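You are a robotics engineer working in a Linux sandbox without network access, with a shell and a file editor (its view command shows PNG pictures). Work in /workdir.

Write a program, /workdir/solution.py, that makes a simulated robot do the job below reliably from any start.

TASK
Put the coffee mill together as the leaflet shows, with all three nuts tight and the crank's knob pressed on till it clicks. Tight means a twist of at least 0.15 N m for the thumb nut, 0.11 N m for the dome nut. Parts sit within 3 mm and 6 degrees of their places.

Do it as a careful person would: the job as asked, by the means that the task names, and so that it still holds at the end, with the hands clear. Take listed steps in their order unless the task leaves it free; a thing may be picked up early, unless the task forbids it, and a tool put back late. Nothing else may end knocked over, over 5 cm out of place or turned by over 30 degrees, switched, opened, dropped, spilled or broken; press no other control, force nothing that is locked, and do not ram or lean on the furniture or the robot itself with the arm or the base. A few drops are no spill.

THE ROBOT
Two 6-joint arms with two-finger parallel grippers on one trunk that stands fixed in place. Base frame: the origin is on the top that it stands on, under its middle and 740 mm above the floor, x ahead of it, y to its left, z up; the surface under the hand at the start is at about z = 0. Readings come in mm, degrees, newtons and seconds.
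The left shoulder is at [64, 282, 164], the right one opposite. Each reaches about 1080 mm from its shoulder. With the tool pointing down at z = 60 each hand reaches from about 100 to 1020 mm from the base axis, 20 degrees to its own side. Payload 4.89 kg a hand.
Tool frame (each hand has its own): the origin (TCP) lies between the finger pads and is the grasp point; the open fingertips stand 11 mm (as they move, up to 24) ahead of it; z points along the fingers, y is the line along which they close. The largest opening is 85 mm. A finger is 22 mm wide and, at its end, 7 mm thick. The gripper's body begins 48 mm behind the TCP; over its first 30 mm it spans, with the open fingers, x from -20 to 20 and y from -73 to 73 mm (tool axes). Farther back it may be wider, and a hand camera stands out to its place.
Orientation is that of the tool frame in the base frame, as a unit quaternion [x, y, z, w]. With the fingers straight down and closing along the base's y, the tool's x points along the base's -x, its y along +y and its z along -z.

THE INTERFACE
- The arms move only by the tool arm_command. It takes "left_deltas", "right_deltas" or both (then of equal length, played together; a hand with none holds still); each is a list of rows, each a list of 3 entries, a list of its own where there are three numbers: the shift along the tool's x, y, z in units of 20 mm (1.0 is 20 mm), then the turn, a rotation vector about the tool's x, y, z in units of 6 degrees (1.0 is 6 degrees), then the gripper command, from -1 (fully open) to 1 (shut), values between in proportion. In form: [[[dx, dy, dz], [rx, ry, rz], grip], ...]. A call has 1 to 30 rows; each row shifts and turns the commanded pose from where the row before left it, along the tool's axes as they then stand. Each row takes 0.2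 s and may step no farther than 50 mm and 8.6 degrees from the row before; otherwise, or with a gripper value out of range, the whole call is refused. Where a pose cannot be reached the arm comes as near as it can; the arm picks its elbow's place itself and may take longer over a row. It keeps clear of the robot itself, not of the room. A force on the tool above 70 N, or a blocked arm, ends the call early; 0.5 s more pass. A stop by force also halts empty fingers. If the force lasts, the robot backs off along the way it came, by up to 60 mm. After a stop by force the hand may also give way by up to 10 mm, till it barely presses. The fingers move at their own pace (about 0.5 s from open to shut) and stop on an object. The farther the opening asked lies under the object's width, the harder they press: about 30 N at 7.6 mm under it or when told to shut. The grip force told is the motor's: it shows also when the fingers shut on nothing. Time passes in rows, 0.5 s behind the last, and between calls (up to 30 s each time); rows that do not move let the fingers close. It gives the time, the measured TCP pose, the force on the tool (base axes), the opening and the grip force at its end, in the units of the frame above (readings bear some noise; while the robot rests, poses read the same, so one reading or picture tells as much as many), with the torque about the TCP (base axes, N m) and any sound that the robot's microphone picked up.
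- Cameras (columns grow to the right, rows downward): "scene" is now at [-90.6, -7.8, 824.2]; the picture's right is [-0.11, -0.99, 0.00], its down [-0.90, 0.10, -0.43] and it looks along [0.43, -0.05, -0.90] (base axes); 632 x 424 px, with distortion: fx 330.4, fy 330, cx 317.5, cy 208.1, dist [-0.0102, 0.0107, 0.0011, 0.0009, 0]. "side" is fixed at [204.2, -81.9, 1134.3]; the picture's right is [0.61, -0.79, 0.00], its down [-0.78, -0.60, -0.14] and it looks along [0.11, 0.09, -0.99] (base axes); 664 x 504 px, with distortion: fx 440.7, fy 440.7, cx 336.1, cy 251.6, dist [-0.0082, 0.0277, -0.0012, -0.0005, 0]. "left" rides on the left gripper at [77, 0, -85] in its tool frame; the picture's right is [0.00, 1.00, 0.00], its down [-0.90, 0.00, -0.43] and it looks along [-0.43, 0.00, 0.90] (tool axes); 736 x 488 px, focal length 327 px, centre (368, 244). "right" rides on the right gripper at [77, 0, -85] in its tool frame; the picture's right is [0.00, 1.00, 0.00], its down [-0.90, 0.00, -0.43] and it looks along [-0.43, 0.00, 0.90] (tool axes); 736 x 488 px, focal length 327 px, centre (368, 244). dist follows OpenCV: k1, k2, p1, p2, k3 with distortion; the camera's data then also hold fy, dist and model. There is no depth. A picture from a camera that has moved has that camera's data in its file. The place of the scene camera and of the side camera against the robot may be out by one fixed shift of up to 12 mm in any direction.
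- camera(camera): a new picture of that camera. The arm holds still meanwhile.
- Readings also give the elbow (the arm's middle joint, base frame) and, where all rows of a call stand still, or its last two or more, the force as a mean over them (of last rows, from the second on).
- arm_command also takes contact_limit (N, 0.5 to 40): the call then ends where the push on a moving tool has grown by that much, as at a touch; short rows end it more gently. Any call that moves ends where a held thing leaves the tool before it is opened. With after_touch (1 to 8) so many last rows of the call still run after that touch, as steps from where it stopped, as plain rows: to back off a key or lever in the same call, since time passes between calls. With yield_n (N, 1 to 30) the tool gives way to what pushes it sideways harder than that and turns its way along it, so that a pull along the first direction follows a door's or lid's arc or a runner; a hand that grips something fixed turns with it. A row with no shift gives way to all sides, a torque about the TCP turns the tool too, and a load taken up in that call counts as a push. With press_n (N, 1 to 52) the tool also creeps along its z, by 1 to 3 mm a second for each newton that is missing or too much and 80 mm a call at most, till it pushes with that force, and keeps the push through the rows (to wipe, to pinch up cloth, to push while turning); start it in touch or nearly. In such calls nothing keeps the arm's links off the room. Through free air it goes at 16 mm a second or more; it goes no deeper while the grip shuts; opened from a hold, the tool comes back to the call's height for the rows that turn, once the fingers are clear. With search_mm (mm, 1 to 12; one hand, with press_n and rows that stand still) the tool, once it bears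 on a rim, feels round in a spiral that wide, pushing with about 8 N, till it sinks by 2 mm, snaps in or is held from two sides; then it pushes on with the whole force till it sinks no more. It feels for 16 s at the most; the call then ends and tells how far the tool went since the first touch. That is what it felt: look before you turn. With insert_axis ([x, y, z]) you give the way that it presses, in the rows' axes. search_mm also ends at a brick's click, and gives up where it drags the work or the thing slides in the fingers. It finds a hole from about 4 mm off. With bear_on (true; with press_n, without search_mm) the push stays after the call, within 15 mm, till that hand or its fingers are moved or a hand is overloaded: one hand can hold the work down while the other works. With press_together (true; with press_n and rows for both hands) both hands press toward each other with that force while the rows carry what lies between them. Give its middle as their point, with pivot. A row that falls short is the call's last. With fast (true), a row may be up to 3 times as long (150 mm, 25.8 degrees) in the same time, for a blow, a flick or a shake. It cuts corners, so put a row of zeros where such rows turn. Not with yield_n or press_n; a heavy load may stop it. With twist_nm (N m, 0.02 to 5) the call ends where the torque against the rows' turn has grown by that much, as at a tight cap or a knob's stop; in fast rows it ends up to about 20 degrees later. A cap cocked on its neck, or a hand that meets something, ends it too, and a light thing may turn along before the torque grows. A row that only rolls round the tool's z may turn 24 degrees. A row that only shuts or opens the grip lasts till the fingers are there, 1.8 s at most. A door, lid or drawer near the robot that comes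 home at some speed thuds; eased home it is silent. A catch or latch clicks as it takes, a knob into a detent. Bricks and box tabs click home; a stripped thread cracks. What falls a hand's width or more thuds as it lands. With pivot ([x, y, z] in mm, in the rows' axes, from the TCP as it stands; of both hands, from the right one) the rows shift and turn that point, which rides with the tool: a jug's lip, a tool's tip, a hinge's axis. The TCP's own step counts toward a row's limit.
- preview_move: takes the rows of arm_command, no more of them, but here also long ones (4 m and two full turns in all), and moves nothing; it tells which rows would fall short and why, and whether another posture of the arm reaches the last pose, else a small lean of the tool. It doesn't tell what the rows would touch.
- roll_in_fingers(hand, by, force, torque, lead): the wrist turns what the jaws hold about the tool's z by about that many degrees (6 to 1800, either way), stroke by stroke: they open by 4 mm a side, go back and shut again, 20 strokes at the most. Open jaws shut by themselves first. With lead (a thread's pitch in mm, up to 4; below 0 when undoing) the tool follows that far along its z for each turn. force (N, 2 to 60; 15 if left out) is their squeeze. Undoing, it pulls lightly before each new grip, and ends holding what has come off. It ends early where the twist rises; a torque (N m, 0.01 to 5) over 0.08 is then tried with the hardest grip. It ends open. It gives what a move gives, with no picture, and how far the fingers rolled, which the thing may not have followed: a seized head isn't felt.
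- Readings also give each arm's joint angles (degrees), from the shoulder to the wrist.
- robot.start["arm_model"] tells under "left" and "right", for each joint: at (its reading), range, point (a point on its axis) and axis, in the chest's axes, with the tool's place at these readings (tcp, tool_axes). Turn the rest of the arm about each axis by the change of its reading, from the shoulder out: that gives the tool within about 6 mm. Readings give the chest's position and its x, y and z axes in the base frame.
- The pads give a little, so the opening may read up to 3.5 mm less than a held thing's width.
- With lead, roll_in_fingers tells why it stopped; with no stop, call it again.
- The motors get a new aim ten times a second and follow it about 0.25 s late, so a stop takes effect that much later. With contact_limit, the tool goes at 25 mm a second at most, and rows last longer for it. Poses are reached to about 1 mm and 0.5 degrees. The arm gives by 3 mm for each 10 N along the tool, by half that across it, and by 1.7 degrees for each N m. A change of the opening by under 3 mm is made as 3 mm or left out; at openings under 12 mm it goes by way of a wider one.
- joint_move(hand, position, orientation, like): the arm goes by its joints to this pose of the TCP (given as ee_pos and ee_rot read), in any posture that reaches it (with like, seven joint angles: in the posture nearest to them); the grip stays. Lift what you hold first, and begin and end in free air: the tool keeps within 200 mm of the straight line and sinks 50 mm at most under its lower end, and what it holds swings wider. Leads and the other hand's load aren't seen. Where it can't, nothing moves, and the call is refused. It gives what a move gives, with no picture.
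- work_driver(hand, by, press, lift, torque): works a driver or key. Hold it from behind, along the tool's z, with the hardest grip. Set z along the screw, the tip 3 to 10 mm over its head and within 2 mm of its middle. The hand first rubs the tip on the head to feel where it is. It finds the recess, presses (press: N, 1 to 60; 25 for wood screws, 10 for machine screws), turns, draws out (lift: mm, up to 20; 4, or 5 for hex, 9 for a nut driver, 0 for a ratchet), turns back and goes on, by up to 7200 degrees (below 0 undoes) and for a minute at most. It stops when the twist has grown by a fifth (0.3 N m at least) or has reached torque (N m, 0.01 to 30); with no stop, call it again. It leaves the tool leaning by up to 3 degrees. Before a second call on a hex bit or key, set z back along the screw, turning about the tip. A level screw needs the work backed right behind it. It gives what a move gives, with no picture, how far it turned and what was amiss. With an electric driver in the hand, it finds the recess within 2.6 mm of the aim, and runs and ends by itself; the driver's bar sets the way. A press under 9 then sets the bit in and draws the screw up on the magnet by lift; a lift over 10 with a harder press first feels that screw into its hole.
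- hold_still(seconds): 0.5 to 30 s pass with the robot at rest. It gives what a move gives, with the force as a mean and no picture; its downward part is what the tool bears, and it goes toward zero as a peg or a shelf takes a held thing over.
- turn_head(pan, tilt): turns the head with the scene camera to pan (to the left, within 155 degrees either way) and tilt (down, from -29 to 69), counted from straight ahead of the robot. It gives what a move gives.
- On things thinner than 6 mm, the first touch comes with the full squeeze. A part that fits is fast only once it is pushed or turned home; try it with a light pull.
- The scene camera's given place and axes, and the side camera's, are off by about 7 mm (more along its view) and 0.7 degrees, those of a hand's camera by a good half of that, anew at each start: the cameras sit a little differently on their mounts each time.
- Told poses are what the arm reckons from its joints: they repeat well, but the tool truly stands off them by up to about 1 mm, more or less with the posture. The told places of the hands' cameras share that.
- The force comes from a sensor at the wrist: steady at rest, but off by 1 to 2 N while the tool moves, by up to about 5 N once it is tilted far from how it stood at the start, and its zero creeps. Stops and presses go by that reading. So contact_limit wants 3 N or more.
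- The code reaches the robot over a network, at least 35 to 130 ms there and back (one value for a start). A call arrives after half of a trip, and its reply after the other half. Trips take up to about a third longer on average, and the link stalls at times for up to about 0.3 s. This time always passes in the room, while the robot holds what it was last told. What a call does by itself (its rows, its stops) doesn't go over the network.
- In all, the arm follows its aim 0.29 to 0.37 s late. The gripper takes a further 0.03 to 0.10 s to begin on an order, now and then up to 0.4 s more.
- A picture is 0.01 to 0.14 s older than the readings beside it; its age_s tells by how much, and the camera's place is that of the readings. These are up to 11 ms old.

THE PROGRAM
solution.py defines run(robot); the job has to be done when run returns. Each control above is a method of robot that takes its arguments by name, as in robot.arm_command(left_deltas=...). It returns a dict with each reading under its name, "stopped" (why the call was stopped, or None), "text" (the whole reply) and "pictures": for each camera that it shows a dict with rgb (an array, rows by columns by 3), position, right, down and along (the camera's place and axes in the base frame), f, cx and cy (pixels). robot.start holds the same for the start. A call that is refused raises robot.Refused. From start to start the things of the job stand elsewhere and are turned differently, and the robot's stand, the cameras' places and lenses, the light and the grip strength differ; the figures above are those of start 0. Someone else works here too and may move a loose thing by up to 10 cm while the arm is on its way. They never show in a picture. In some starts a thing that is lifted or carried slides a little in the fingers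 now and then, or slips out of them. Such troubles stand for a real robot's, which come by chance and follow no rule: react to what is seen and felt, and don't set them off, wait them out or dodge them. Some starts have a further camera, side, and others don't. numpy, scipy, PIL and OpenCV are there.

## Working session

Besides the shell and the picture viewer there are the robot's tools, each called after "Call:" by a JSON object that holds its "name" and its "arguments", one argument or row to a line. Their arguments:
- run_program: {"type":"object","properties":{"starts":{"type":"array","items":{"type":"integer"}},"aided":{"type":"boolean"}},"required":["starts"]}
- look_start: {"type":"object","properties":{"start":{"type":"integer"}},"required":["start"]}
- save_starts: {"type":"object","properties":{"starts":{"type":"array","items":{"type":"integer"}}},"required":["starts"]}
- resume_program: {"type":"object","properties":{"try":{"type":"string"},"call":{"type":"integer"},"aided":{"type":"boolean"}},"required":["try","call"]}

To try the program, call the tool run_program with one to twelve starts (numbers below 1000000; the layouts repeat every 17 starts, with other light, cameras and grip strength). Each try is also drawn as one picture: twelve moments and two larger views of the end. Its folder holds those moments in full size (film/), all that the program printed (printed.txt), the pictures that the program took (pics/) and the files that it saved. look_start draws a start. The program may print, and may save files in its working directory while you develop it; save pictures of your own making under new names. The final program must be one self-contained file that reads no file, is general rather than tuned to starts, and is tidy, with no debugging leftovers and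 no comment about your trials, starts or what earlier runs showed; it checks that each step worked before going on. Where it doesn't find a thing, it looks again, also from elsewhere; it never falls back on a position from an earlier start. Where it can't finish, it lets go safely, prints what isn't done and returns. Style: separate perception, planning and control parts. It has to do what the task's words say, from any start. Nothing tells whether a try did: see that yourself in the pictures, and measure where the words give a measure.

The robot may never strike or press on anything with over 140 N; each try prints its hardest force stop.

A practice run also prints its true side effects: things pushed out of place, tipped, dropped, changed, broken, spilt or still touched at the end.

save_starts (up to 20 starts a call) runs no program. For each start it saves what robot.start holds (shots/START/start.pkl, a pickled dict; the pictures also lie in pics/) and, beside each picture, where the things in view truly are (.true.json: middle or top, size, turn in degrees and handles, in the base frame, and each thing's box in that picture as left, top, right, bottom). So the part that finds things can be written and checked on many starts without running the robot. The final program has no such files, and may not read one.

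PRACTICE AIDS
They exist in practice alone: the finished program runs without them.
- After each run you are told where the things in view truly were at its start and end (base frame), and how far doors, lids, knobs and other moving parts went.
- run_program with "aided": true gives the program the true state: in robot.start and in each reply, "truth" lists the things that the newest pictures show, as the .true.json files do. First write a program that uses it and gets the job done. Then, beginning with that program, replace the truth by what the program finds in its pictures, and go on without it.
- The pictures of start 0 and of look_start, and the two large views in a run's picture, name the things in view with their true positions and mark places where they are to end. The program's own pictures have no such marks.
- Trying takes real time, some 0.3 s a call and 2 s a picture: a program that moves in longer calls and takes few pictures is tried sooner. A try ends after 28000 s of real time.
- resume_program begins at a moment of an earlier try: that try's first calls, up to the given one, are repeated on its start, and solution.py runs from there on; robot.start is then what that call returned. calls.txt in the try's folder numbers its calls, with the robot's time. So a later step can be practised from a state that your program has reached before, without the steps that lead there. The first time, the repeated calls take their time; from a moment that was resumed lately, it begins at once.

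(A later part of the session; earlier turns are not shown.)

```bash
cd /workdir; cat dev/lg.sh; ls runs/024*; cat src/70_job.py
```

```text
#!/bin/bash
# lg.sh run start from to : compact log
grep -vE "camera|Traceback|File |\^\^|~~|^    [a-z]" runs/$1_start$2/log.txt | awk -v a=$3 -v b=$4 '{n=substr($1,2)+0; if(n>=a&&n<=b) print}' | sed -e "s/ M ([^)]*)//; s/ True//; s/-0.00/0/g; s/0.00/0/g; s/.contact_limit./cl/; s/stopped in row/ROW/; s/(right hand)//; s/(left hand)//; s/the force on the tool changed by as much.*/touch/; s/arm_ //; s/ | *$//" | cut -c1-${5:-190}
runs/024_start33:
calls.txt
ck_aside.pkl
ck_beside.pkl
ck_crank.pkl
ck_drawer.pkl
ck_parts.pkl
events.pkl
film
film.png
log.txt
pics
printed.txt
solution.py

runs/024_start52:
calls.txt
ck_aside.pkl
ck_beside.pkl
ck_crank.pkl
ck_drawer.pkl
ck_parts.pkl
events.pkl
film
film.png
log.txt
pics
printed.txt
solution.py

runs/024_start56:
calls.txt
ck_aside.pkl
ck_beside.pkl
ck_crank.pkl
ck_drawer.pkl
ck_parts.pkl
events.pkl
film
film.png
log.txt
pics
printed.txt
solution.py

runs/024_start57:
calls.txt
ck_aside.pkl
ck_beside.pkl
ck_crank.pkl
ck_drawer.pkl
ck_parts.pkl
events.pkl
film
film.png
log.txt
pics
printed.txt
solution.py


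class Seat(typing.NamedTuple):
    """Where a part goes: its poses in the frame of its `base`, the grasps for it and the heights to look from.

    On its way the part may `drift` that far in the fingers.  Let go, it may stand `proud` of its seat until it is
    pressed home, or `sag` until it is clamped.  After so many `tries` it is put aside and all is measured anew.
    """
    poses: list
    grasps: list
    looks: tuple = ()
    base: Kind = CASE
    drift: float = 8.0
    proud: float = 0.0
    sag: np.ndarray = np.eye(4)
    tries: int = 3


def spun(pose, angles=range(0, 360, 15)):
    return [pose @ turn("z", angle) for angle in angles]


SEATS = {
    DRAWER: Seat([shift(0, -19, 15)], [Grasp(wall.turned(), -20, 0, 2) for wall in DRAWER.pinches[:2]]),
    SHAFT: Seat(spun(shift(z=62)), [Grasp(SHAFT.pinches[0])], (34,)),
    RING: Seat(spun(shift(z=79.5), (0, 180)), [Grasp(RING.pinches[0], -21, 0, -9)], (112, 20)),
    HOPPER: Seat(spun(shift(z=86.5), (-20, 0, 20, 160, 180, 200)), [Grasp(pinch) for pinch in HOPPER.pinches[:2]],
                 (106, 26)),
    BRIDGE: Seat(spun(shift(z=130), (0, 180)), [Grasp(BRIDGE.pinches[0])], (64, 24)),
    THUMB_NUT: Seat(spun(shift(55, 0, 139)), [Grasp(THUMB_NUT.pinches[0])], (28, 16), drift=3.0),
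    BUSH: Seat(spun(shift(z=139)), [Grasp(BUSH.pinches[0])], (54,)),
    WHEEL: Seat(spun(shift(z=148)), [Grasp(WHEEL.pinches[0])], (45,)),
    CRANK: Seat([flat_pose(0, 0, 90, 158)], [Grasp(CRANK.pinches[0]), Grasp(CRANK.pinches[0].turned())], (36, 25),
                sag=shift(z=0.5) @ turn("y", 6.5), tries=1),
    DOME_NUT: Seat(spun(shift(z=170)), [Grasp(DOME_NUT.pinches[0])], (26, 15), drift=3.0),
    KNOB: Seat(spun(shift(85, 0, 10)), [Grasp(KNOB.pinches[0])], (34, 23), CRANK, proud=2.5),
}
PITCH = 1.0
STUDS = [SEATS[THUMB_NUT]._replace(poses=spun(shift(x, 0, 139))) for x in (55, -55)]
CRANK_HOLDS = [Grasp(Pinch((85, 0, 1), 20, 9, 180 + swing, slack=22, cost=abs(swing) / 60), lean, 2, 6)
               for swing in (0, 14, -14) for lean in (58, 66)]
CRANK_TURNS = [Grasp(CRANK.pinches[1]), Grasp(CRANK.pinches[1].turned())]


def drawer_lane(case_pose):
    """Where the drawer is held before the case, and the shifts that the hand makes from there."""
    steps = [(0, 82, 0), (44, -15, 50), (-44, -15, 50), (44, 55, 0), (-44, 55, 0)]
    return [(case_pose @ shift(0, -138, 16), 0.0)], [case_pose[:3, :3] @ step for step in steps]


class Assembly(Scout):
    """The leaflet's steps."""

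    def spot_mill(self, pictures, within=4, without=()):
        """Measures where the mill stands and, once the crank is on, which way that points."""
        case, crank = self.one(CASE), self.one(CRANK)
        if not any(self.spot(case, pictures, span, without) for span in (within, 14)):
            raise Lost(case, "is no longer in its place")
        if crank.holder is case:
            group = self.group(crank)
            match = Match([(part.kind.solid, part.pose) for part in group], case.pose, pictures, self.scenery(group))
            spread = (0.3, 0.3, 1.0, 0, 0, 2)
            known = copy.copy(match).refine(spread).rate()
            match.scan(0, 0, 0, 0, 0, np.arange(-180, 180, 1.5)).refine(spread).rate()
            match = match if match.support > known.support + 0.12 else known
            crank.local = turn("z", yaw_of(inverse(case.pose) @ match.frame)) @ crank.local

    def inspect(self):
        """Measures the mill from above."""
        place = self.one(CASE).pose[:2, 3]
        arm = self.go_to_any([(tool_pose((*place, 250), yaw, lean), abs(lean) / 10)
                              for yaw in range(0, 360, 15) for lean in (0, 20, -20, 40)])
        if arm is None:
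            raise StepFailed("no hand can get over the mill")
        self.spot_mill([arm.look()], 8)

    # -- case and drawer ------------------------------------------------------

    def choose_stand(self):
        """A pose for the case at which the mill can be built, and the parts that have to make way first."""
        case = self.one(CASE)
        loose = [thing for thing in self.things if thing is not case]
        movable = functools.cache(lambda thing: self.errand(thing, loose).within_reach())
        for pose, in_the_way in itertools.islice(stands(case, loose, self.room(self.things)), 600):
            room = self.room(in_the_way + [case, self.one(DRAWER)])
            reaches = self.reaches(room)
            works = [Stop([(pose @ place, 0.0) for place in SEATS[kind].poses[::3]], room, reaches)
                     .holds(SEATS[kind].grasps[0]) for kind in (RING, THUMB_NUT, KNOB)]
            if any(sum(min(hold[0] for hold in holds) < 1.5 for holds in work.values()) < 2 for work in works):
                continue
            places, way = drawer_lane(pose)
            lane = Stop(places, room, reaches, way)
            if not any(hold[0] < 1.5 for grasp in SEATS[DRAWER].grasps
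                       for holds in lane.holds(grasp).values() for hold in holds):
                continue
            mill = [Thing(CASE, pose)] + [Thing(kind, pose @ SEATS[kind].poses[0]) for kind in (HOPPER, CRANK)]
            in_the_way += [thing for thing in loose if thing not in in_the_way
                           and np.linalg.norm(thing.pose[:2, 3] - pose[:2, 3]) < 190
                           and not self.errand(thing, self.things, mill).within_reach()]
            if all(map(movable, in_the_way)) and (np.allclose(pose, case.footing) or self.case_move(pose, in_the_way)):
                return pose, in_the_way
        raise StepFailed("there is no place for the case with room for the drawer before it")

    def case_move(self, pose, without=()):
        errand = self.errand(self.one(CASE), without)
        return cheapest_transfer(errand.here, errand.stop([(pose, 0.0)]), CASE.grasps[:12])

    def place_case(self):
        """Stands the case where both hands reach it, with a free lane before its opening."""
        case = self.one(CASE)
        pose, in_the_way = self.choose_stand()
        self.reserved = [Thing(CASE, pose), Thing(DRAWER, pose @ shift(y=-138))]
        for thing in in_the_way:
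            self.move_aside(thing)
        if not np.allclose(pose, case.footing):
            plan = self.case_move(pose)
            if plan is None:
                raise StepFailed("no hand can move the case")
            self.carry(case, plan)
            self.inspect()

    def fit_drawer(self):
        """Slides the drawer most of the way in by its side wall, then pushes it home by its knob."""
        case, drawer = self.one(CASE), self.one(DRAWER)
        if drawer.holder is not case:
            self.find_opening()
            self.place_case()
            self.slide_drawer(case, drawer, SEATS[DRAWER])
        if not self.close_drawer():
            raise Lost(drawer, "is not in the case")
        self.reserved = []

    def slide_drawer(self, case, drawer, seat):
        plan = self.stage(drawer, seat.grasps, *drawer_lane(case.pose))
        self.take(drawer, plan)
        arm = plan.arm

        def at(y, z):
            return case.pose @ shift(0, y, z) @ inverse(drawer.local)

        self.travel(arm, at(-140, 22))
        for lift in (16, 17, 15):
            picture = arm.look()
            self.gauge_carried(arm, picture)
            self.spot_mill([picture])
            arm.feel(at(-140, lift), at(-135, lift))
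            arm.feel(at(-132, lift), at(-58, lift), force=7.0)
            if (inverse(case.pose) @ drawer.pose)[1, 3] > -80:
                self.release(arm, case, case.pose @ shift(0, (inverse(case.pose) @ drawer.pose)[1, 3], 15))
                arm.move(shift(*case.pose[:3, :3] @ (0, -12, 40)) @ arm.aim)
                return
            arm.move(at(-140, lift), at(-140, 22))
            self.check_hold(arm)
        raise StepFailed("the drawer does not go into its opening")

    def gauge_drawer(self, drawer, picture):
        """Measures how far the drawer stands out of the case; None if it is not seen there."""
        self.spot_mill([picture], 6, [drawer])
        home = drawer.holder.pose @ SEATS[DRAWER].poses[0]
        match = Match([(DRAWER.solid, home)], home, [picture], self.scenery([drawer]))
        if match.scan(0, np.arange(-60, 3.1, 1.0), 0, 0, 0, 0).refine((0.5, 2, 0.5, 0, 0, 0.5)).rate().support < 0.35:
            return None
        out = -(inverse(home) @ match.pose)[1, 3]
        drawer.hand_to(drawer.holder, home @ shift(y=-out))
        return out

    def close_drawer(self):
        """Pushes on the drawer's knob till a look shows that it is home; tells whether it was seen in the case."""
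        case, drawer = self.one(CASE), self.one(DRAWER)

        def way(yaw, lean):
            back, start, end = (case.pose @ tool_pose((0, y, 32), yaw, lean) @ shift(z=-Gripper.tip(0))
                                for y in (-145, drawer.local[1, 3] - 87, -90.5))
            return raised(back, 70), start, end

        room = self.room([drawer])
        reaches, stances = self.reaches(room), [(-90, -28), (-90, -18), (90, 30), (90, 10)]
        costs = [rank + min(room.crowding(way(*stance), 0).max(), 10) for rank, stance in enumerate(stances)]
        pushes = [(reaches[arm].effort(way(*stance))[0] + arm.parked + cost, arm, stance)
                  for arm in self.arms for cost, stance in zip(costs, stances)]
        _, arm, stance = min(pushes, key=lambda push: push[0])
        self.travel(arm, way(*stance)[0], 0)
        for allowed in (1.0, 1.5, 2.0):
            out = self.gauge_drawer(drawer, arm.look())
            if out is None or out < allowed:
                return out is not None
            above, start, end = way(*stance)
            if not arm.feel(raised(start, 50), start, force=8.0):
                raise StepFailed("the fingers met something before the drawer")
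            for _ in range(3):
                if arm.feel(end, force=10.0, step=3.0) or np.linalg.norm(arm.pose[:3, 3] - end[:3, 3]) < 5:
                    break
            arm.move(shift(*case.pose[:3, 1] * -14) @ arm.aim, above)
            drawer.local = SEATS[DRAWER].poses[0]
        raise StepFailed("the drawer does not go home")

    def check_drawer(self):
        """Closes the drawer again if it has slid out while the mill was worked on."""
        if not self.close_drawer():
            raise StepFailed("the drawer is not to be seen in the case")

    # -- parts that are set on from above -------------------------------------

    def bring(self, thing, seat, costs=None):
        """Fetches the part and holds it over its seat; returns the arm and the chosen pose on the seat."""
        base = self.one(seat.base)
        places = [(base.pose @ pose, cost) for pose, cost in zip(seat.poses, costs or itertools.repeat(0.0))]
        plan = self.stage(thing, seat.grasps, places, [(0, 0, seat.looks[0])])
        self.take(thing, plan)
        self.travel(plan.arm, raised(plan.goal, seat.looks[0]) @ inverse(thing.local))
        return plan.arm, inverse(base.pose) @ plan.goal

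    def over(self, arm, seat, place, height):
        """The tool pose that holds the part at a height over its seat."""
        return raised(self.one(seat.base).pose @ place, height) @ inverse(self.load(arm).local)

    def standoff(self, arm, seat, place):
        """How far the held part is above its seat."""
        self.check_hold(arm)
        return (inverse(self.one(seat.base).pose @ place) @ self.load(arm).pose)[2, 3]

    def measure(self, arm, seat, pictures=()):
        """Measures the held part and the mill; a part that has slid too far has to be taken anew."""
        load, picture = self.load(arm), arm.look()
        drift = self.gauge_carried(arm, picture)
        self.spot_mill([*pictures, picture])
        if drift > seat.drift:
            load.slides += 1
            raise StepFailed(f"the {load.kind.name} has slid in the fingers")
        return picture

    def lower(self, arm, seat, place, pictures=()):
        """Lowers the part, correcting at each height to look from, till it meets something; returns its standoff."""
        for upper, under in zip(seat.looks, seat.looks[1:] + (-6,)):
            self.measure(arm, seat, pictures)
            if not arm.feel(self.over(arm, seat, place, upper - 2), self.over(arm, seat, place, under), force=4.0):
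                break
        return self.standoff(arm, seat, place)

    def leave(self, arm, thing, seat, place):
        """Lets go of a part that sits on the mill, and checks in a picture that it stays."""
        thing.holder, thing.local = self.one(seat.base), place @ seat.sag
        arm.jaws(arm.grasp.opening)
        arm.move(raised(arm.aim, 60))
        picture = arm.look()
        self.spot_mill([picture])
        match = Match([(thing.kind.solid, thing.pose)], thing.pose, [picture], self.scenery([thing]))
        if match.scan(*[np.arange(-2, 2.1, 1.0)] * 2, 0, 0, 0, 0).rate().support < 0.15 and match.share > 0.2:
            raise Lost(thing, "has not stayed in its place")

    def fit(self, kind, seat=None, costs=None):
        """Sets a part on its seat; where it hangs up, feels round for the way down, and else tries anew."""
        thing, seat = self.one(kind), seat or SEATS[kind]
        if thing.holder is not None:
            return
        arm, place = self.bring(thing, seat, costs)
        for attempt in range(seat.tries):
            gap = self.lower(arm, seat, place)
            if gap > 2.5 + seat.proud:
                arm.press(10, search_mm=2 + attempt)
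                self.measure(arm, seat)
                gap = self.standoff(arm, seat, place)
            if -8 < gap < 2.5 + seat.proud + attempt / 2:
                return self.leave(arm, thing, seat, place)
            arm.move(raised(arm.aim, max(0, seat.looks[0] - gap)))
        raise StepFailed(f"the {kind.name} comes to rest {abs(gap):.0f} mm off its seat")

    def fit_crank(self):
        """Sets the crank on the shaft's square, pointing sideways so that a hand can hold it later."""
        case, seat = self.one(CASE), SEATS[CRANK]
        if self.one(CRANK).holder is case:
            return
        pictures = self.look_round(min(self.arms, key=lambda arm: arm.parked), (*case.pose[:2, 3], 190))
        self.spot_mill(pictures)
        angle = square_angle(case.pose @ SEATS[SHAFT].poses[0], pictures, self.scenery())
        poses = spun(seat.poses[0], angle + np.arange(0, 360, 90))
        costs = [0.0 if self.crank_holds(case.pose @ pose) else 3.0 for pose in poses]
        self.fit(CRANK, seat._replace(poses=poses), costs)

    def level_crank(self, swing=0.0):
        """The pose of the fitted crank if it is lifted level and swung on by some degrees."""
        return self.one(CASE).pose @ flat_pose(0, 0, yaw_of(self.one(CRANK).local) + swing, SEATS[CRANK].poses[0][2, 3])

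    def crank_holds(self, pose):
        """The ways, best first, as (cost, arm, grasp), to hold the crank while the other hand turns the dome nut."""
        room, found = self.room(self.group(self.one(CASE))), []
        reaches = self.reaches(room)
        for arm, grasp in itertools.product(self.arms, CRANK_HOLDS):
            turner = self.other(arm).kinematics
            joints = turner.solve(tool_pose((*pose[:2, 3], 205), 90 * turner.side))
            if joints is not None and room.crowding([pose @ grasp.tool], grasp.opening)[0] < np.inf:
                sweep = np.vstack([turner.links(np.r_[joints[:5], spin]) for spin in range(-160, 161, 20)])
                tool = pose @ grasp.tool
                cost = max(Reach(arm.kinematics, sweep, room).effort([tool])[0],
                           reaches[arm].effort([tool, raised(tool, 50)])[0])
                found.append((cost + grasp.cost - CRANK_HOLDS[0].cost, arm, grasp))
        return sorted((hold for hold in found if hold[0] < 2.8), key=lambda hold: hold[0])

    def turn_crank(self, angle):
        """Turns the crank by its arm till it points along `angle` in the case's frame."""
        crank = self.one(CRANK)

        def swings():
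            left = wrap(angle - yaw_of(crank.local))
            return np.linspace(0, left, 2 + int(abs(left) / 7))

        for _ in range(5):
            if abs(swings()[-1]) < 1.2:
                return
            reaches = self.reaches(self.room())
            arcs = [(arm, grasp, *reaches[arm].stretch([self.level_crank(swing) @ grasp.tool for swing in swings()]))
                    for arm in self.arms for grasp in CRANK_TURNS]
            arm, grasp, count, _ = max(arcs, key=lambda arc: arc[2] - (arc[3] + 0.5 * arc[0].parked) / 10)
            if count < 2:
                break
            self.travel(arm, raised(crank.pose @ grasp.tool, 55), grasp.opening)
            self.spot_mill([arm.look()])
            self.grip(arm, crank, grasp, crank.pose @ grasp.tool, 50)
            hold, steps = inverse(crank.pose) @ arm.aim, swings()[:count]
            arm.play([self.level_crank(swing) @ hold for swing in steps])
            crank.local = turn("z", steps[-1]) @ crank.local
            arm.jaws(grasp.opening)
            arm.move(raised(arm.aim, 70))
            self.spot_mill([arm.look()])
        raise StepFailed("the crank does not come to point as the leaflet shows")

    # -- nuts and knob --------------------------------------------------------

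    def start_nut(self, arm, nut, seat, place):
        """Sets the held nut on its stud and turns it under a light push till a light pull shows that it has caught."""
        free = arm.weigh()
        for attempt in range(3):
            first = self.measure(arm, seat)
            swing = -Arm.STROKE / 2 - arm.wound
            arm.spin(swing, 0)
            place = place @ turn("z", -swing)
            gap = self.lower(arm, seat, place, [first])
            if attempt:
                arm.press(6, search_mm=2)
            axis = flat_pose(*nut.pose[:2, 3])
            arm.press(4, [axis @ turn("z", -part) @ inverse(axis) @ arm.aim for part in np.linspace(0, Arm.STROKE, 40)])
            self.check_hold(arm)
            place, seated = place @ turn("z", -Arm.STROKE), arm.pose
            for lift in (4, 7, max(12.0, seat.looks[0] - gap)):
                arm.play(between(arm.aim, raised(seated, lift), 4.1))
                if arm.weigh() > free + 1.4:
                    arm.play(between(arm.aim, seated, 4.1) + [seated])
                    return nut.hand_to(self.one(CASE))
        raise StepFailed(f"the {nut.kind.name} does not catch on its thread")

    def return_to_nut(self, arm, nut, seat):
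        """Brings the open fingers round a nut that has caught on its stud."""
        def at():
            return flat_pose(*nut.pose[:2, 3], 90 * arm.kinematics.side, nut.pose[2, 3]) @ seat.grasps[0].tool

        self.travel(arm, raised(at(), 40), seat.grasps[0].opening, alone=False)
        self.spot_mill([arm.look()])
        arm.feel(raised(at(), 35), at(), force=8.0)

    def tighten(self, arm, nut, seat, torque):
        """Runs down a nut that the fingers are at, in long strokes while it turns freely, and tightens it."""
        grasp = arm.grasp = seat.grasps[0]

        def centred():
            return nut.pose @ turn("z", tool_yaw(arm.aim) - tool_yaw(nut.pose)) @ grasp.tool

        nut.local, stalls = flat_pose(*nut.local[:2, 3], z=nut.local[2, 3]), 0
        while stalls < 2 and nut.local[2, 3] > seat.poses[0][2, 3] + 1.0:
            arm.spin(-Arm.STROKE / 2 - arm.wound, grasp.width + 10, centred())
            stalls += not arm.spin(Arm.STROKE, 0, twist_nm=0.09)
            if arm.gap < grasp.width - 6:
                raise Lost(nut, "has come off its stud")
            nut.local[2, 3] -= PITCH * (arm.wound + Arm.STROKE / 2) / 360
        arm.spin(-75 - arm.wound, grasp.width + 10, centred())
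        for _ in range(4):
            arm.roll(1800, force=15, torque=torque, lead=PITCH)
            if "torque asked" in arm.text:
                nut.local = seat.poses[0]
                arm.jaws(grasp.opening)
                arm.move(raised(arm.aim, 60))
                return
        raise StepFailed(f"the {nut.kind.name} does not come tight")

    def fit_thumb_nut(self, seat):
        stud = self.one(CASE).pose @ seat.poses[0]
        nuts = [(np.linalg.norm((stud - thing.pose)[:2, 3]), thing) for thing in self.things if thing.kind is THUMB_NUT]
        _, nut = min((pair for pair in nuts if pair[1].holder is None or pair[0] < 20), key=lambda pair: pair[0])
        if nut.holder is None:
            arm, place = self.bring(nut, seat)
            self.start_nut(arm, nut, seat, place)
        else:
            arm = min(self.arms, key=lambda arm: arm.parked)
            self.return_to_nut(arm, nut, seat)
        self.tighten(arm, nut, seat, 0.22)

    def fit_dome_nut(self):
        """One hand keeps the crank from turning, loosely so that it can rise level; the other screws the nut on."""
        case, crank, nut, seat = self.one(CASE), self.one(CRANK), self.one(DOME_NUT), SEATS[DOME_NUT]
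        if not self.crank_holds(self.level_crank()):
            swings = (swing for swing in sorted(range(-180, 180, 15), key=abs)
                      if all(self.crank_holds(self.level_crank(swing + play)) for play in (-4, 4)))
            self.turn_crank(yaw_of(crank.local) + next(swings, 0))
        holds = self.crank_holds(self.level_crank())
        if not holds:
            raise StepFailed("no hand can hold the crank")
        _, holder, grasp = holds[0]
        arm, plan = self.other(holder), None
        if nut.holder is None:
            holding = holder.kinematics.links(holder.kinematics.solve(self.level_crank() @ grasp.tool))
            plan = self.stage(nut, seat.grasps, [(case.pose @ pose, 0.0) for pose in seat.poses],
                              [(0, 0, seat.looks[0])], {arm: Reach(arm.kinematics, holding, self.room([nut]))})
        self.travel(holder, raised(self.level_crank() @ grasp.tool, 45), grasp.opening)
        self.spot_mill([holder.look()])
        self.grip(holder, crank, grasp, self.level_crank() @ grasp.tool, 40)
        holder.jaws(grasp.width + 3.5)
        if plan is None:
            self.return_to_nut(arm, nut, seat)
        else:
            place = flat_pose(0, 0, yaw_of(plan.goal) - yaw_of(case.pose)) @ seat.poses[0]
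            self.take(nut, plan, alone=False)
            self.travel(arm, self.over(arm, seat, place, seat.looks[0]), alone=False)
            self.start_nut(arm, nut, seat, place)
        self.tighten(arm, nut, seat, 0.17)
        crank.hand_to(case, self.level_crank())
        holder.jaws(grasp.opening)
        self.travel(arm, arm.parking, alone=False)
        self.inspect()

    def fit_knob(self):
        """Sets the knob on the crank's pin and presses on its top with shut fingers, ever harder, till it clicks."""
        knob = self.one(KNOB)
        if knob.holder is None:
            for arm in self.arms:
                arm.sounds = []
            self.fit(KNOB)
        if any(arm.heard("snap", "click") for arm in self.arms):
            return

        def over_top(height, yaw):
            return tool_pose(apply(knob.pose, (0, 0, KNOB.solid.high[2] + Gripper.tip(0) + height)), yaw)

        arm = self.go_to_any([(over_top(25, yaw), 0.0) for yaw in range(0, 360, 15)], 0)
        if arm is None:
            raise StepFailed("no hand can get over the knob")
        self.spot_mill([arm.look()])
        if arm.feel(over_top(20, tool_yaw(arm.aim)), over_top(-10, tool_yaw(arm.aim)), force=4.0):
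            raise Lost(knob, "is not on the crank's pin")
        for force in (14, 24, 34, 44, 52, 52):
            arm.press(force, [arm.aim] * 5)
            if arm.heard("snap", "click"):
                break
        arm.move(raised(arm.aim, 50))
        if not arm.heard("snap", "click"):
            raise StepFailed("the knob does not click")
        self.spot_mill([arm.look()])

    # -- the whole job --------------------------------------------------------

    def steps(self):
        """The job as (name, action) pairs, in the leaflet's order."""
        def setting(*kinds):
            return [(f"fit the {kind.name}", functools.partial(self.fit, kind)) for kind in kinds]

        aligning = functools.partial(self.turn_crank, yaw_of(SEATS[CRANK].poses[0]))
        return [("find the parts", self.explore), ("put in the drawer", self.fit_drawer),
                *setting(SHAFT, RING, HOPPER, BRIDGE),
                ("tighten the first thumb nut", functools.partial(self.fit_thumb_nut, STUDS[0])),
                ("tighten the second thumb nut", functools.partial(self.fit_thumb_nut, STUDS[1])),
                *setting(BUSH, WHEEL), ("fit the crank", self.fit_crank), ("tighten the dome nut", self.fit_dome_nut),
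                ("turn the crank as the leaflet shows", aligning), ("press on the knob", self.fit_knob),
                ("check the crank's direction", aligning), ("check that the drawer is shut", self.check_drawer)]

    def persist(self, action, tries=10):
        """Runs a step till it works out, with a recovery after each failure; gives up after three collisions."""
        for attempt in range(tries):
            try:
                if attempt:
                    self.recover()
                action()
                return self.choose_parking()
            except StepFailed as trouble:
                if attempt == tries - 1 or self.bumps > 2:
                    raise
                print(f"Trying again: {trouble}.")

    def withdraw(self):
        """Opens fingers that are shut on a fitted part; if both hands are at work, parks them, the upper first."""
        for arm in self.arms:
            if not self.load(arm) and arm.opening < arm.gap - 2:
                arm.jaws(arm.gap + 14)
        if not any(arm.parked for arm in self.arms):
            arm = min(self.arms, key=lambda arm: arm.aim[2, 2])
            self.travel(arm, arm.parking, alone=False)

    def recover(self):
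        """Finds what has gone astray, measures the mill anew and empties the hands."""
        self.withdraw()
        if len(self.things) == len(KINDS):
            for thing in self.things:
                if thing.astray:
                    self.find_again(thing)
            self.inspect()
            for arm in filter(self.load, self.arms):
                self.put_away(arm)

    def let_go(self):
        """Empties and parks both hands, as far as that can be done."""
        with contextlib.suppress(StepFailed):
            self.withdraw()
        for arm in sorted(self.arms, key=lambda arm: arm.parked):
            with contextlib.suppress(StepFailed):
                if self.load(arm):
                    self.put_away(arm)
            with contextlib.suppress(StepFailed):
                if self.load(arm):
                    arm.feel(raised(arm.aim, -arm.aim[2, 3]), force=4.0)
                    self.release(arm)
                if not arm.parked:
                    self.travel(arm, arm.parking, alone=False)


def run(robot):
    assembly = Assembly(robot)
    steps = assembly.steps()
    try:
        while steps:
            assembly.persist(steps[0][1])
            steps.pop(0)
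        print("The coffee mill is put together.")
    except Exception as trouble:
        print(f"Stopped: {trouble}. Not done: " + "; ".join(name for name, _ in steps) + ".")
    assembly.let_go()
```

```bash
cd /workdir; cat src/60_hands.py src/65_scout.py src/50_arm.py
```

```text
class NoWay(StepFailed):
    """An arm has no clear way to a pose, and has not moved."""


class Lost(StepFailed):
    """A part is not where it was thought to be; it is marked as astray."""

    def __init__(self, thing, why):
        super().__init__(f"the {thing.kind.name} {why}")
        thing.lose()


class Workshop:
    """Both arms and what is known of the table; moves, takes and sets down parts."""

    def __init__(self, robot):
        self.robot, self.arms = robot, [Arm(robot, hand) for hand in HANDS]
        self.things, self.reserved, self.shunned, self.bumps = [], [], [], 0
        self.fixed, self.depth = Room.round_robot(TALL), 610.0

    def one(self, kind):
        return next(thing for thing in self.things if thing.kind is kind)

    def other(self, arm):
        return self.arms[arm is self.arms[0]]

    def load(self, arm):
        return next((thing for thing in self.things if thing.holder is arm), None)

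    def group(self, thing):
        """The thing and all that is fitted to it."""
        return [thing] + [part for fitted in self.things if fitted.holder is thing for part in self.group(fitted)]

    def scenery(self, without=()):
        return [(thing.kind.solid, thing.pose) for thing in self.things if thing not in without]

    def room(self, without=(), extra=()):
        standing = [thing for thing in self.things if thing not in without and thing.holder not in self.arms]
        return Room(self.fixed, standing + list(extra), self.depth, self.shunned)

    def reaches(self, room):
        """For each arm, what it can reach while the other is parked."""
        parked = {arm: arm.kinematics.links(arm.kinematics.solve(arm.parking)) for arm in self.arms}
        return {arm: Reach(arm.kinematics, parked[self.other(arm)], room) for arm in self.arms}

    # -- moving ---------------------------------------------------------------

    def travel(self, arm, pose, opening=None, alone=True):
        """Takes the tool to `pose` over everything on the table; if `alone`, the other arm is parked first."""
        other, load = self.other(arm), self.load(arm)
        if alone and not other.parked:
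            self.travel(other, other.parking, alone=False)
        gaps = np.linspace(arm.gap, arm.gap if opening is None else opening, 3).round()
        skin = np.vstack([Gripper.skin(gap)[::2] for gap in set(gaps)])
        if load:
            skin = np.vstack([skin, apply(load.local, load.kind.solid.skin[::len(load.kind.solid.skin) // 300])])
        reach = Reach(arm.kinematics, other.kinematics.links(other.joints), self.room())
        for _ in range(2):
            legs = reach.route(arm.aim, pose, skin)
            if legs is None:
                raise NoWay(f"the {arm.hand} arm has no clear way to {pose[:3, 3].round()}")
            arrived = True
            if opening is not None and abs(opening - arm.opening) > 1:
                if legs[0][-1][2, 3] > arm.aim[2, 3] + 2:
                    arrived = arm.play(legs.pop(0))
                arm.opening = opening if arrived else arm.opening
            arrived = arrived and arm.play([stop for leg in legs for stop in leg + leg[-1:]] + [pose])
            self.check_hold(arm)
            if arrived:
                return
            if arm.stopped:
                self.bumps += 1
                loose = [thing for thing in self.things if thing.holder is None]
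                if loose:
                    nearest = min(loose, key=lambda thing: np.linalg.norm((thing.pose - arm.pose)[:2, 3]))
                    raise Lost(nearest, f"may have been in the {arm.hand} arm's way")
                break
        raise StepFailed(f"the {arm.hand} arm stopped on its way: {arm.stopped or 'it fell short'}")

    def go_to_any(self, options, opening=None):
        """Takes the handiest arm to the best of the (pose, cost) options; returns that arm, None if none can."""
        reaches, found = self.reaches(self.room()), []
        for arm, (pose, cost) in itertools.product(self.arms, options):
            strain, joints = reaches[arm].effort([pose])
            if strain < np.inf and reaches[arm].passable([joints], Gripper.skin(85)[::2]):
                busy = arm.parked + 5 * bool(self.load(arm))
                found.append((cost + strain + busy + np.abs(joints - arm.joints).max() / 200, arm, pose))
        for _, arm, pose in sorted(found, key=lambda option: option[0])[:8]:
            with contextlib.suppress(NoWay):
                self.travel(arm, pose, None if self.load(arm) else opening)
                return arm
        return None

    def choose_parking(self):
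        """Lets each arm wait as far out as its shoulder can swing without meeting a part."""
        for arm, reach in self.reaches(self.room()).items():
            arm.parking = arm.berths[max(0, reach.stretch(arm.berths)[0] - 1)]

    def check_hold(self, arm):
        load = self.load(arm)
        if load and arm.gap < max(arm.grasp.width - 6, 0.25 * arm.grasp.width):
            raise Lost(load, "slipped out of the fingers")

    # -- measuring ------------------------------------------------------------

    def spot(self, thing, pictures, within=8.0, without=()):
        """Measures a thing that stands on the table, with what is fitted to it; tells whether it was seen."""
        group = [part for part in self.group(thing) if part not in without]
        members = [(part.kind.solid, part.pose) for part in group]
        turns = thing.kind.shows_turn(thing.pose)
        span = np.arange(-within, within + 0.1, 1.0)
        match = Match(members, thing.footing, pictures, self.scenery(group))
        match.scan(span, span, 0, 0, 0, np.linspace(-0.8, 0.8, 7) * within if turns else 0)
        match.refine((2, 2, 0.3 if thing.kind is CASE else 0.1, 0, 0, 2 * turns)).rate()
        seen = match.support > 0.35 and match.share > 0.1
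        if seen:
            thing.local = match.pose
        return seen

    def confirm(self, thing, picture):
        """Makes sure from close by that a part lies as it was thought to."""
        if not self.spot(thing, [picture], 12):
            raise Lost(thing, "is no longer in its place")
        if thing.kind in (DRAWER, CRANK):
            others = self.scenery([thing])
            support = Match([(thing.kind.solid, thing.pose)], thing.pose, [picture], others).rate().support
            turned = end_for_end(thing.kind, thing.pose, [picture], others)
            if turned.support > support + 0.08:
                thing.local = turned.pose
                raise StepFailed(f"the {thing.kind.name} lies the other way round")

    def examine(self, thing):
        """Looks at a part that may have tumbled from close by and from two sides, to see how it lies."""
        place, pictures, others = apply(thing.pose, thing.kind.solid.middle)[:2], [], self.scenery([thing])

        def view(away, yaw, lean):
            pose = tool_pose((*place, 10), yaw, lean) @ shift(z=-away)
            blocked = hidden(apply(thing.pose, thing.kind.solid.skin[::90]), (pose @ Gripper.CAMERA)[:3, 3], others)
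            same = sum(max(0.0, 1 - abs(wrap(yaw - tool_yaw(picture.tool))) / 120) for picture in pictures)
            return pose, away / 40 + abs(lean) / 15 + 3 * same + 8 * blocked.mean()

        for _ in range(2 * (len(thing.kind.rests) > 1)):
            arm = self.go_to_any([view(away, yaw, lean) for away in (65, 100, 150) for yaw in range(0, 360, 20)
                                  for lean in (0, 25)], 85)
            pictures += [arm.look()] if arm else []
        if pictures:
            match = likeliest_lie(thing.kind, place, pictures, others)
            if match.support > 0.3:
                thing.local = match.pose

    def in_fingers(self, arm, picture, shape):
        """A match for the held part that moves along the pads, along their closing line and upward."""
        frame = shift(*apply(arm.pose, arm.grasp.middle)) @ turn("z", tool_yaw(arm.pose))
        return Match([(shape, self.load(arm).pose)], frame, [picture])

    def gauge_gripped(self, arm):
        """Measures where the fingers have taken a part that still stands."""
        load, picture = self.load(arm), arm.look()
        match = self.in_fingers(arm, picture, load.kind.solid).scan(np.arange(-4, 4.1, 0.5), 0, 0, 0, 0, 0, blur=1.0)
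        match.refine((1, 0.3, 0, 0, 0, 0.5 * bool(load.kind.period)), (3, 2, 2, 1.5)).rate()
        if match.support > 0.3:
            load.hand_to(arm, match.pose)
        arm.taken, arm.imprint = load.local, Imprint(picture, load.kind.solid, load.pose)

    def gauge_carried(self, arm, picture):
        """Measures the held part anew; returns how far it has slid or swung since it was taken, in mm or degrees.

        Reflections can feign a move, so a shiny part, and one that has seemed to slide before, need more proof.
        """
        load, near = self.load(arm), np.arange(-3, 3.1, 0.5)
        spin, doubt = 0.3 * bool(load.kind.period), 0.14 * (1 + load.kind.shiny) + 0.06 * load.slides
        firm, shifted, slid = (self.in_fingers(arm, picture, arm.imprint) for _ in range(3))
        firm.refine((0.15, 0.2, 0.15, 0, 0.1, spin), (2, 2, 1.5, 1.5))
        shifted.scan(near, 0, near, 0, (-3, 0, 3), 0, blur=1.0).refine((1, 0.2, 1, 0.3, 1.5, spin), (3, 2, 2, 1.5))
        slid.scan(0, 0, np.arange(-12, 2.1, 0.5), 0, np.arange(-14, 14.1, 2.0), 0, blur=1.0)
        slid.refine((0.2, 0.2, 1.5, 0.3, 1.5, spin), (3, 2, 2, 1.5))
        match = max((firm, shifted, slid), key=lambda match: match.rate().support - doubt * (match is not firm))
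        if match.support > 0.3:
            load.hand_to(arm, match.pose)
        grip = shift(*arm.grasp.middle)
        drift = untwist(inverse(grip) @ load.local @ inverse(arm.taken) @ grip)
        return max(np.linalg.norm(drift[:3]), np.linalg.norm(drift[3:]))

    # -- taking and setting down ----------------------------------------------

    def grip(self, arm, thing, grasp, tool, height):
        """Comes down from `height` over the pose `tool` and shuts the fingers on the thing there."""
        arm.feel(raised(tool, height), tool, force=8.0)
        why = "is not free: the fingers do not get down to it"
        if arm.pose[2, 3] < tool[2, 3] + 2.5:
            arm.jaws(0)
            arm.grasp, why = grasp, f"is not as it seemed: the fingers closed to {arm.gap:.1f} mm on it"
            if max(grasp.width - 4, 0.25 * grasp.width) < arm.gap < grasp.width + 2:
                return
            arm.jaws(grasp.opening)
        arm.move(raised(tool, height))
        raise Lost(thing, why) if thing.holder is None else StepFailed(f"the {thing.kind.name} {why}")

    def take(self, thing, plan, alone=True):
        """Grips the thing as planned, after a last look at it."""
        arm, grasp = plan.arm, plan.grasp
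        thing.local = plan.source
        tool = thing.pose @ grasp.tool
        top = apply(thing.pose, thing.kind.solid.skin)[:, 2].max()
        height = np.clip(top + 45 - tool[2, 3], 40, 80)
        try:
            self.travel(arm, raised(tool, height), grasp.opening, alone)
            self.confirm(thing, arm.look())
            tool = thing.pose @ grasp.tool
            self.grip(arm, thing, grasp, tool, height)
        except StepFailed:
            self.shunned.append(tool)
            raise
        off = apply(inverse(arm.pose), tool[:3, 3])
        thing.holder, thing.local = arm, shift(off[0], 0, off[2]) @ inverse(grasp.tool)
        self.gauge_gripped(arm)

    def release(self, arm, holder=None, pose=None):
        self.load(arm).hand_to(holder, pose)
        arm.jaws(arm.grasp.opening)

    def set_down(self, arm, goal):
        """Stands what the arm holds on the table."""
        thing = self.load(arm)
        self.travel(arm, raised(goal, 25) @ inverse(thing.local))
        self.gauge_carried(arm, arm.look())
        arm.feel(raised(goal, 12) @ inverse(thing.local), raised(goal, -5) @ inverse(thing.local),
                 force=8.0 if thing.kind is CASE else 4.0)
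        self.check_hold(arm)
        if thing.pose[2, 3] - goal[2, 3] > 10:
            self.reserved.append(Thing(thing.kind, goal))
            raise StepFailed(f"the {thing.kind.name} came down on something")
        self.release(arm, None, goal)

    def carry(self, thing, plan):
        self.take(thing, plan)
        self.set_down(plan.arm, plan.goal)
        if min(plan.source[2, 2], plan.goal[2, 2]) < 0.95:
            self.examine(thing)

    def put_away(self, arm):
        """Sets what the arm holds on a free spot."""
        thing = self.load(arm)
        errand = self.errand(thing)
        for rest in thing.kind.rests:
            holds = errand.stop(itertools.islice(errand.free_spots(rest), 60)).holds(arm.grasp).get(arm, [])
            for _, _, goal in sorted(holds, key=lambda hold: hold[0])[:8]:
                with contextlib.suppress(NoWay):
                    return self.set_down(arm, goal)
        raise StepFailed(f"there is no free spot for the {thing.kind.name}")

    # -- fetching -------------------------------------------------------------

    def errand(self, thing, without=(), extra=()):
        """Planning for one part, as if the things in `without` were gone and those in `extra` were there."""
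        room = self.room([thing, *without], extra)
        spare = self.room([thing, *without], [*extra, *self.reserved])
        return Errand(thing, room, spare, self.reaches(room), self.one(CASE).pose[:2, 3])

    def nudge(self, thing):
        """Pushes a part along the table, if there is a way, to where it has more room."""
        plan = self.errand(thing).shove()
        if plan is not None:
            arm, start, end = plan
            self.travel(arm, raised(start, 70), 0)
            self.confirm(thing, arm.look())
            if arm.feel(raised(start, 60), start, force=6.0):
                arm.feel(end, force=8.0)
            arm.move(raised(arm.aim, 70))

    def make_room(self, thing):
        """Moves away a neighbour that keeps the hands from the thing; as a last resort, pushes the thing clear."""
        loose = [part for part in self.things if part.holder is None and part is not thing and part.kind is not CASE]
        loose.sort(key=lambda part: np.linalg.norm(part.pose[:2, 3] - thing.pose[:2, 3]))
        for count in range(1, 4):
            if self.errand(thing, loose[:count]).within_reach():
                for part in reversed(loose[:count]):
                    plan = self.errand(part).aside()
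                    if plan is not None:
                        return self.carry(part, plan)
        if any(np.linalg.norm(miss - thing.pose[:2, 3]) < 15 for miss in thing.misses):
            self.nudge(thing)
        raise Lost(thing, "lies where no hand can get at it")

    def move_aside(self, thing):
        for _ in range(4):
            plan = self.errand(thing).aside()
            if plan is not None:
                return self.carry(thing, plan)
            self.make_room(thing)
        raise StepFailed(f"there is no free spot for the {thing.kind.name}")

    def stage(self, thing, grasps, places, way, reaches=None):
        """Plans to bring the thing to one of the places at the mill; first moves it to a handier spot if need be.

        If `reaches` are given, they hold for that last transfer.
        """
        for attempt in range(8):
            errand = self.errand(thing)
            target = Stop(places, self.room([thing] + self.group(self.one(CASE))), reaches or errand.reaches, way)
            if not any(target.holds(grasp) for grasp in grasps):
                break
            plan = errand.onward(thing.pose, target, grasps) if thing.upright else None
            relay = errand.relay(target, grasps) if plan is None or plan.cost - plan.grasp.cost > 5 + attempt else None
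            if relay is not None:
                self.carry(thing, relay)
            elif plan is not None:
                return plan
            elif errand.within_reach():
                self.move_aside(thing)
            else:
                self.make_room(thing)
        raise StepFailed(f"no hand can bring the {thing.kind.name} to its place")


class Scout(Workshop):
    """Finds the parts on the table, at first and whenever one has gone astray."""
    STATIONS = [(460, -400, 60), (420, -280, 30), (380, 80, -30), (460, -160, 60), (260, -160, 150), (260, -340, 120)]
    CLOSER = [(x, y) for y in range(-440, 441, 220) for x in ((160, 320, 470) if abs(y) < 300 else (300, 470))]
    TABLE = (0, -600), (640, 600)

    def snap(self, arm):
        """A picture in which it is known what the robot's own limbs hide."""
        other, picture = self.other(arm), arm.look()
        picture.limbs = Limbs(np.vstack([Room.MAST, arm.kinematics.links(arm.joints)[:6],
                                         other.kinematics.links(other.joints)]))
        return picture

    def survey(self):
        """Pictures of the whole table from high above, by both hands."""
        pictures = []
        for arm in sorted(self.arms, key=lambda arm: arm.parked):
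            for x, y, yaw in self.STATIONS:
                pose = tool_pose((x, arm.kinematics.side * y, 330), arm.kinematics.side * yaw, -25)
                with contextlib.suppress(NoWay):
                    self.travel(arm, pose, None if self.load(arm) else 85)
                    pictures.append(self.snap(arm))
        return pictures

    def look_over(self, places):
        """A picture of each of these places that a hand can get over, from nearer by."""
        pictures = []
        for place in places:
            options = [(tool_pose((*place, z), yaw, lean) @ shift(back), abs(lean + 25) / 20 + z / 60 + back / 60)
                       for z in (230, 320) for yaw in range(0, 360, 30) for lean, back in ((-25, 0), (0, 0), (0, 120))]
            arm = self.go_to_any(options, 85)
            if arm:
                pictures.append(self.snap(arm))
        return pictures

    def look_round(self, arm, point):
        """Three pictures with the open hand over a point, the wrist turned between them."""
        middle = arm.kinematics.solve(tool_pose(point, 90 * arm.kinematics.side))
        if middle is None:
            raise StepFailed(f"the {arm.hand} arm does not reach {np.round(point)}")
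        pictures = []
        for spin in np.array([-70, 0, 70]) * (-1 if arm.joints[5] > 0 else 1):
            self.travel(arm, arm.kinematics.frames(np.r_[middle[:5], spin])[5], 85)
            pictures.append(arm.look())
        return pictures

    def discover(self, kinds, overview):
        """Adds a part of each of these kinds to the things; looks again from nearer by for those not seen."""
        for again in (False, True):
            overview, missing = Overview(self.look_over(self.CLOSER), *self.TABLE) if again else overview, []
            for kind in kinds:
                pose = overview.find(kind, self.things, kind.usual_rest)
                if pose is None:
                    missing.append(kind)
                else:
                    self.things.append(Thing(kind, pose))
            if not missing:
                return
            kinds = missing
        raise StepFailed("not found: " + ", ".join(kind.name for kind in kinds))

    def explore(self):
        """Finds all parts, and whatever else stands on the table."""
        self.things, self.fixed = [], Room.round_robot(TALL)
        for arm in self.arms:
            arm.move(raised(arm.aim, max(0.0, arm.parking[2, 3] - arm.aim[2, 3])), arm.parking)
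        pictures = self.survey()
        for arm in self.arms:
            calibrate_on_fingers([picture for picture in pictures if picture.mount is arm.mount])
        self.discover([CASE], Overview(pictures, *self.TABLE))
        self.fixed = Room.round_robot(obstacle_heights(pictures, self.things, Room.CHART))
        self.calibrate()
        self.discover(KINDS[1:], Overview(pictures, *self.TABLE))
        self.fixed = Room.round_robot(obstacle_heights(pictures, self.things, Room.CHART))
        self.depth = max(self.depth, *(thing.pose[0, 3] + 75 for thing in self.things))

    def calibrate(self):
        """Learns how each hand's camera sits, from the case seen at three turns of the wrist."""
        case = self.one(CASE)
        for arm in sorted(self.arms, key=lambda arm: arm.parked):
            pictures = self.look_round(arm, (*case.pose[:2, 3], 210))
            calibrate_on_fingers(pictures)
            if not self.spot(case, pictures, 10):
                raise StepFailed("the case is no longer in its place")
            pose = calibrate_on_solid(pictures, CASE.solid, case.pose, [])
            case.local = flat_pose(*pose[:2, 3], yaw_of(pose), pose[2, 3])

    def find_opening(self):
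        """Looks at the case from the side, to tell the face with the drawer's opening from the opposite one."""
        case, contrasts = self.one(CASE), {}
        for flip in (0, 180):
            face = case.pose @ turn("z", flip) @ shift(y=-58)
            options = [(face @ turn("z", bearing) @ tool_pose((0, -away, z), 90, lean), abs(bearing) / 20 + z / 50)
                       for bearing in range(-45, 46, 15) for away, z in ((130, 165), (90, 165), (150, 230))
                       for lean in (0, 15)]
            arm = self.go_to_any(options, 85)
            if arm:
                picture = arm.look()
                self.spot(case, [picture], 6)
                contrasts[flip] = lintel_contrast(picture, case.pose @ turn("z", flip))
        if not contrasts:
            raise StepFailed("no hand can look at the case's front or back")
        case.local = case.local @ turn("z", max((0, 180), key=lambda flip: contrasts.get(flip, 0.33)))

    def find_again(self, thing):
        """Looks for a part round its last place, then all over the table, and takes note of others that have moved."""
        place = np.clip(thing.pose[:2, 3], *self.TABLE)
        searches = [(lambda: self.look_over(place + [(-50, -60), (60, 0), (-50, 60)]), (place - 170, place + 170)),
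                    (self.survey, self.TABLE), (lambda: self.look_over(self.CLOSER), self.TABLE)]
        for look, (low, high) in searches:
            overview = Overview(look(), low, high)
            moved = [part for part in self.things if part is not thing and part.holder is None
                     and np.all((low < part.pose[:2, 3]) & (part.pose[:2, 3] < high))
                     and overview.pictures and not self.spot(part, overview.pictures, 6)]
            for part in [thing] + moved if overview.pictures else ():
                self.locate(part, overview, moved)
            if not thing.astray:
                return self.examine(thing)
        raise StepFailed(f"the {thing.kind.name} is nowhere to be seen")

    def locate(self, thing, overview, doubtful):
        group, before = self.group(thing), thing.pose
        known = [part for part in self.things if part not in group and part.holder not in self.arms
                 and not (part in doubtful and part.kind is not thing.kind)]
        fitted = [(part.kind.solid, inverse(before) @ part.pose) for part in group[1:]]
        pose = overview.find(thing.kind, known, thing.kind.rests_toward(before)[-1], fitted, thing.misses)
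        if pose is not None:
            flipped = thing.kind is CASE and abs(wrap(yaw_of(pose) - yaw_of(before))) > 90
            thing.local, thing.astray = pose @ turn("z", 180 * flipped), False


# =============================================================================
# Control
# =============================================================================


class Arm:
    """One arm: sends its commands and keeps track of where it was told to be."""
    STROKE = 312.0

    def __init__(self, robot, hand):
        self.robot, self.hand = robot, hand
        self.kinematics, self.mount = Kinematics(robot.start, hand), Mount()
        self.berths = [tool_pose((420, -y * self.kinematics.side, 380)) for y in range(320, 461, 35)]
        self.parking, self.sounds = self.berths[0], []
        self.read(robot.start)
        self.aim, self.opening = self.pose, 85.0
        self.grasp, self.taken, self.imprint = None, None, None

    def read(self, reply):
        reading = {key[len(self.hand) + 1:]: value for key, value in reply.items() if key.startswith(self.hand)}
        self.pose = shift(*reading["ee_pos"])
        self.pose[:3, :3] = Rotation.from_quat(reading["ee_rot"]).as_matrix()
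        self.force = np.array(reading["contact_force"])
        self.gap, self.joints = reading["finger_gap"], np.delete(reading["joint angles"], 2)
        self.stopped, self.text = reply.get("stopped"), reply.get("text", "")
        self.sounds += [line for line in self.text.splitlines() if line.startswith("heard")]

    @property
    def parked(self):
        return np.linalg.norm(self.aim[:3, 3] - self.parking[:3, 3]) < 10

    @property
    def wound(self):
        """How far the wrist is rolled from its middle, in the sense that tightens a nut."""
        return self.kinematics.side * self.joints[5]

    def heard(self, *words):
        return any(word in sound for word in words for sound in self.sounds)

    def send(self, control, **arguments):
        try:
            self.read(getattr(self.robot, control)(**arguments))
        except self.robot.Refused as refusal:
            self.aim = self.pose
            raise StepFailed(f"the robot refused a command: {refusal}") from refusal

    def play(self, poses, **options):
        """Runs the tool through these poses; tells whether it got to the last."""
        for first in range(0, len(poses), 30):
            rows = []
            for pose in poses[first:first + 30]:
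                step, self.aim = untwist(inverse(self.aim) @ pose).round(6), pose
                rows.append([list(step[:3] / 20), list(step[3:] / 6), float(1 - self.opening / 42.5)])
            self.send("arm_command", **{self.hand + "_deltas": rows}, **options)
            if not (self.stopped or options or self.on_aim(1 + np.abs(rows[-1][:2]).max())):
                self.send("hold_still", seconds=0.7)
            if self.stopped or not self.on_aim(1 + np.abs(rows[-1][:2]).max()):
                self.aim = self.pose
                return False
        return True

    def on_aim(self, slack):
        miss = untwist(inverse(self.aim) @ self.pose)
        return np.linalg.norm(miss[:3]) < 3.5 * slack and np.linalg.norm(miss[3:]) < 2.5 * slack

    def move(self, *poses):
        stops = [self.aim, *poses]
        return self.play([pose for a, b in zip(stops, stops[1:]) for pose in between(a, b)] + stops[-1:])

    def feel(self, *poses, force=5.0, step=5.0):
        """Moves slowly through the poses and stops at a touch; tells whether it got to the last.

        The tool rests a little off its aim; the same offset is taken out of the new aims.
        """
        lag = np.clip(self.aim[:3, 3] - self.pose[:3, 3], -1.2, 1.2)
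        stops = [self.aim] + [shift(*lag) @ pose for pose in poses]
        return self.play([pose for a, b in zip(stops, stops[1:]) for pose in between(a, b, step)], contact_limit=force)

    def press(self, force, poses=None, **options):
        """Pushes straight down, standing still otherwise or going through the poses."""
        axis = [float(value) for value in -self.aim[2, :3]]
        self.play(poses or [self.aim] * 3, press_n=force, insert_axis=axis, **options)
        self.aim = self.pose

    def weigh(self):
        """The downward pull on the tool at rest."""
        self.send("hold_still", seconds=1.0)
        return -self.force[2]

    def jaws(self, opening):
        self.opening = float(np.clip(opening, 0, 85))
        self.play([self.aim])

    def spin(self, degrees, opening, first=None, **options):
        """Sets the jaws, goes to the pose `first` if one is given, and rolls the wrist."""
        self.opening, start = opening, self.aim if first is None else first
        angles = np.linspace(0, degrees, 2 + int(abs(degrees) / 23.9))
        return self.play([self.aim] + [start @ turn("z", angle) for angle in angles], **options)

    def roll(self, degrees, **options):
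        self.send("roll_in_fingers", hand=self.hand, by=degrees, **options)
        self.aim, self.opening = self.pose, float(np.clip(self.gap, 0, 85))

    def look(self):
        picture = Picture(self.robot.camera(camera=self.hand)["pictures"][self.hand], self.mount, self.gap)
        self.pose = picture.tool
        return picture
```

```bash
cd /workdir; for s in 52 56 57 33; do echo "== $s"; cat runs/024_start$s/printed.txt | cut -c1-220 | head -40; done
```

```text
== 52
Trying again: the bush lies where no hand can get at it.
Trying again: the bush lies where no hand can get at it.
Trying again: the knob lies where no hand can get at it.
Trying again: the knob lies where no hand can get at it.
Trying again: the left arm has no clear way to [ 278. -397.   77.].
Trying again: the left arm has no clear way to [ 278. -397.   77.].
Trying again: the dome nut is not as it seemed: the fingers closed to 0.0 mm on it.
Trying again: the dome nut lies where no hand can get at it.
Trying again: the dome nut lies where no hand can get at it.
Trying again: the dome nut is not as it seemed: the fingers closed to 24.0 mm on it.
Trying again: the crank lies where no hand can get at it.
Trying again: the crank lies where no hand can get at it.
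The coffee mill is put together.
t 779.0 calls 313 cpu 189
== 56
Trying again: the bush lies where no hand can get at it.
Trying again: the bush lies where no hand can get at it.
Trying again: the knob lies where no hand can get at it.
Trying again: the knob lies where no hand can get at it.
Trying again: the dome nut lies where no hand can get at it.
Trying again: the dome nut lies where no hand can get at it.
Trying again: the crank lies where no hand can get at it.
Trying again: the crank lies where no hand can get at it.
The coffee mill is put together.
t 653.0 calls 271 cpu 162
== 57
Trying again: the bush lies where no hand can get at it.
Trying again: the bush lies where no hand can get at it.
Trying again: the knob lies where no hand can get at it.
Trying again: the knob lies where no hand can get at it.
Trying again: the dome nut lies where no hand can get at it.
Trying again: the dome nut lies where no hand can get at it.
Trying again: the dome nut lies where no hand can get at it.
Trying again: the crank lies where no hand can get at it.
Trying again: the crank lies where no hand can get at it.
The coffee mill is put together.
t 608.8 calls 251 cpu 168
== 33
Trying again: the bush lies where no hand can get at it.
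Trying again: the bush lies where no hand can get at it.
Trying again: the knob lies where no hand can get at it.
Trying again: the knob lies where no hand can get at it.
Trying again: the dome nut lies where no hand can get at it.
Trying again: the dome nut lies where no hand can get at it.
Trying again: the crank lies where no hand can get at it.
Trying again: the crank lies where no hand can get at it.
The coffee mill is put together.
t 684.6 calls 274 cpu 159
```

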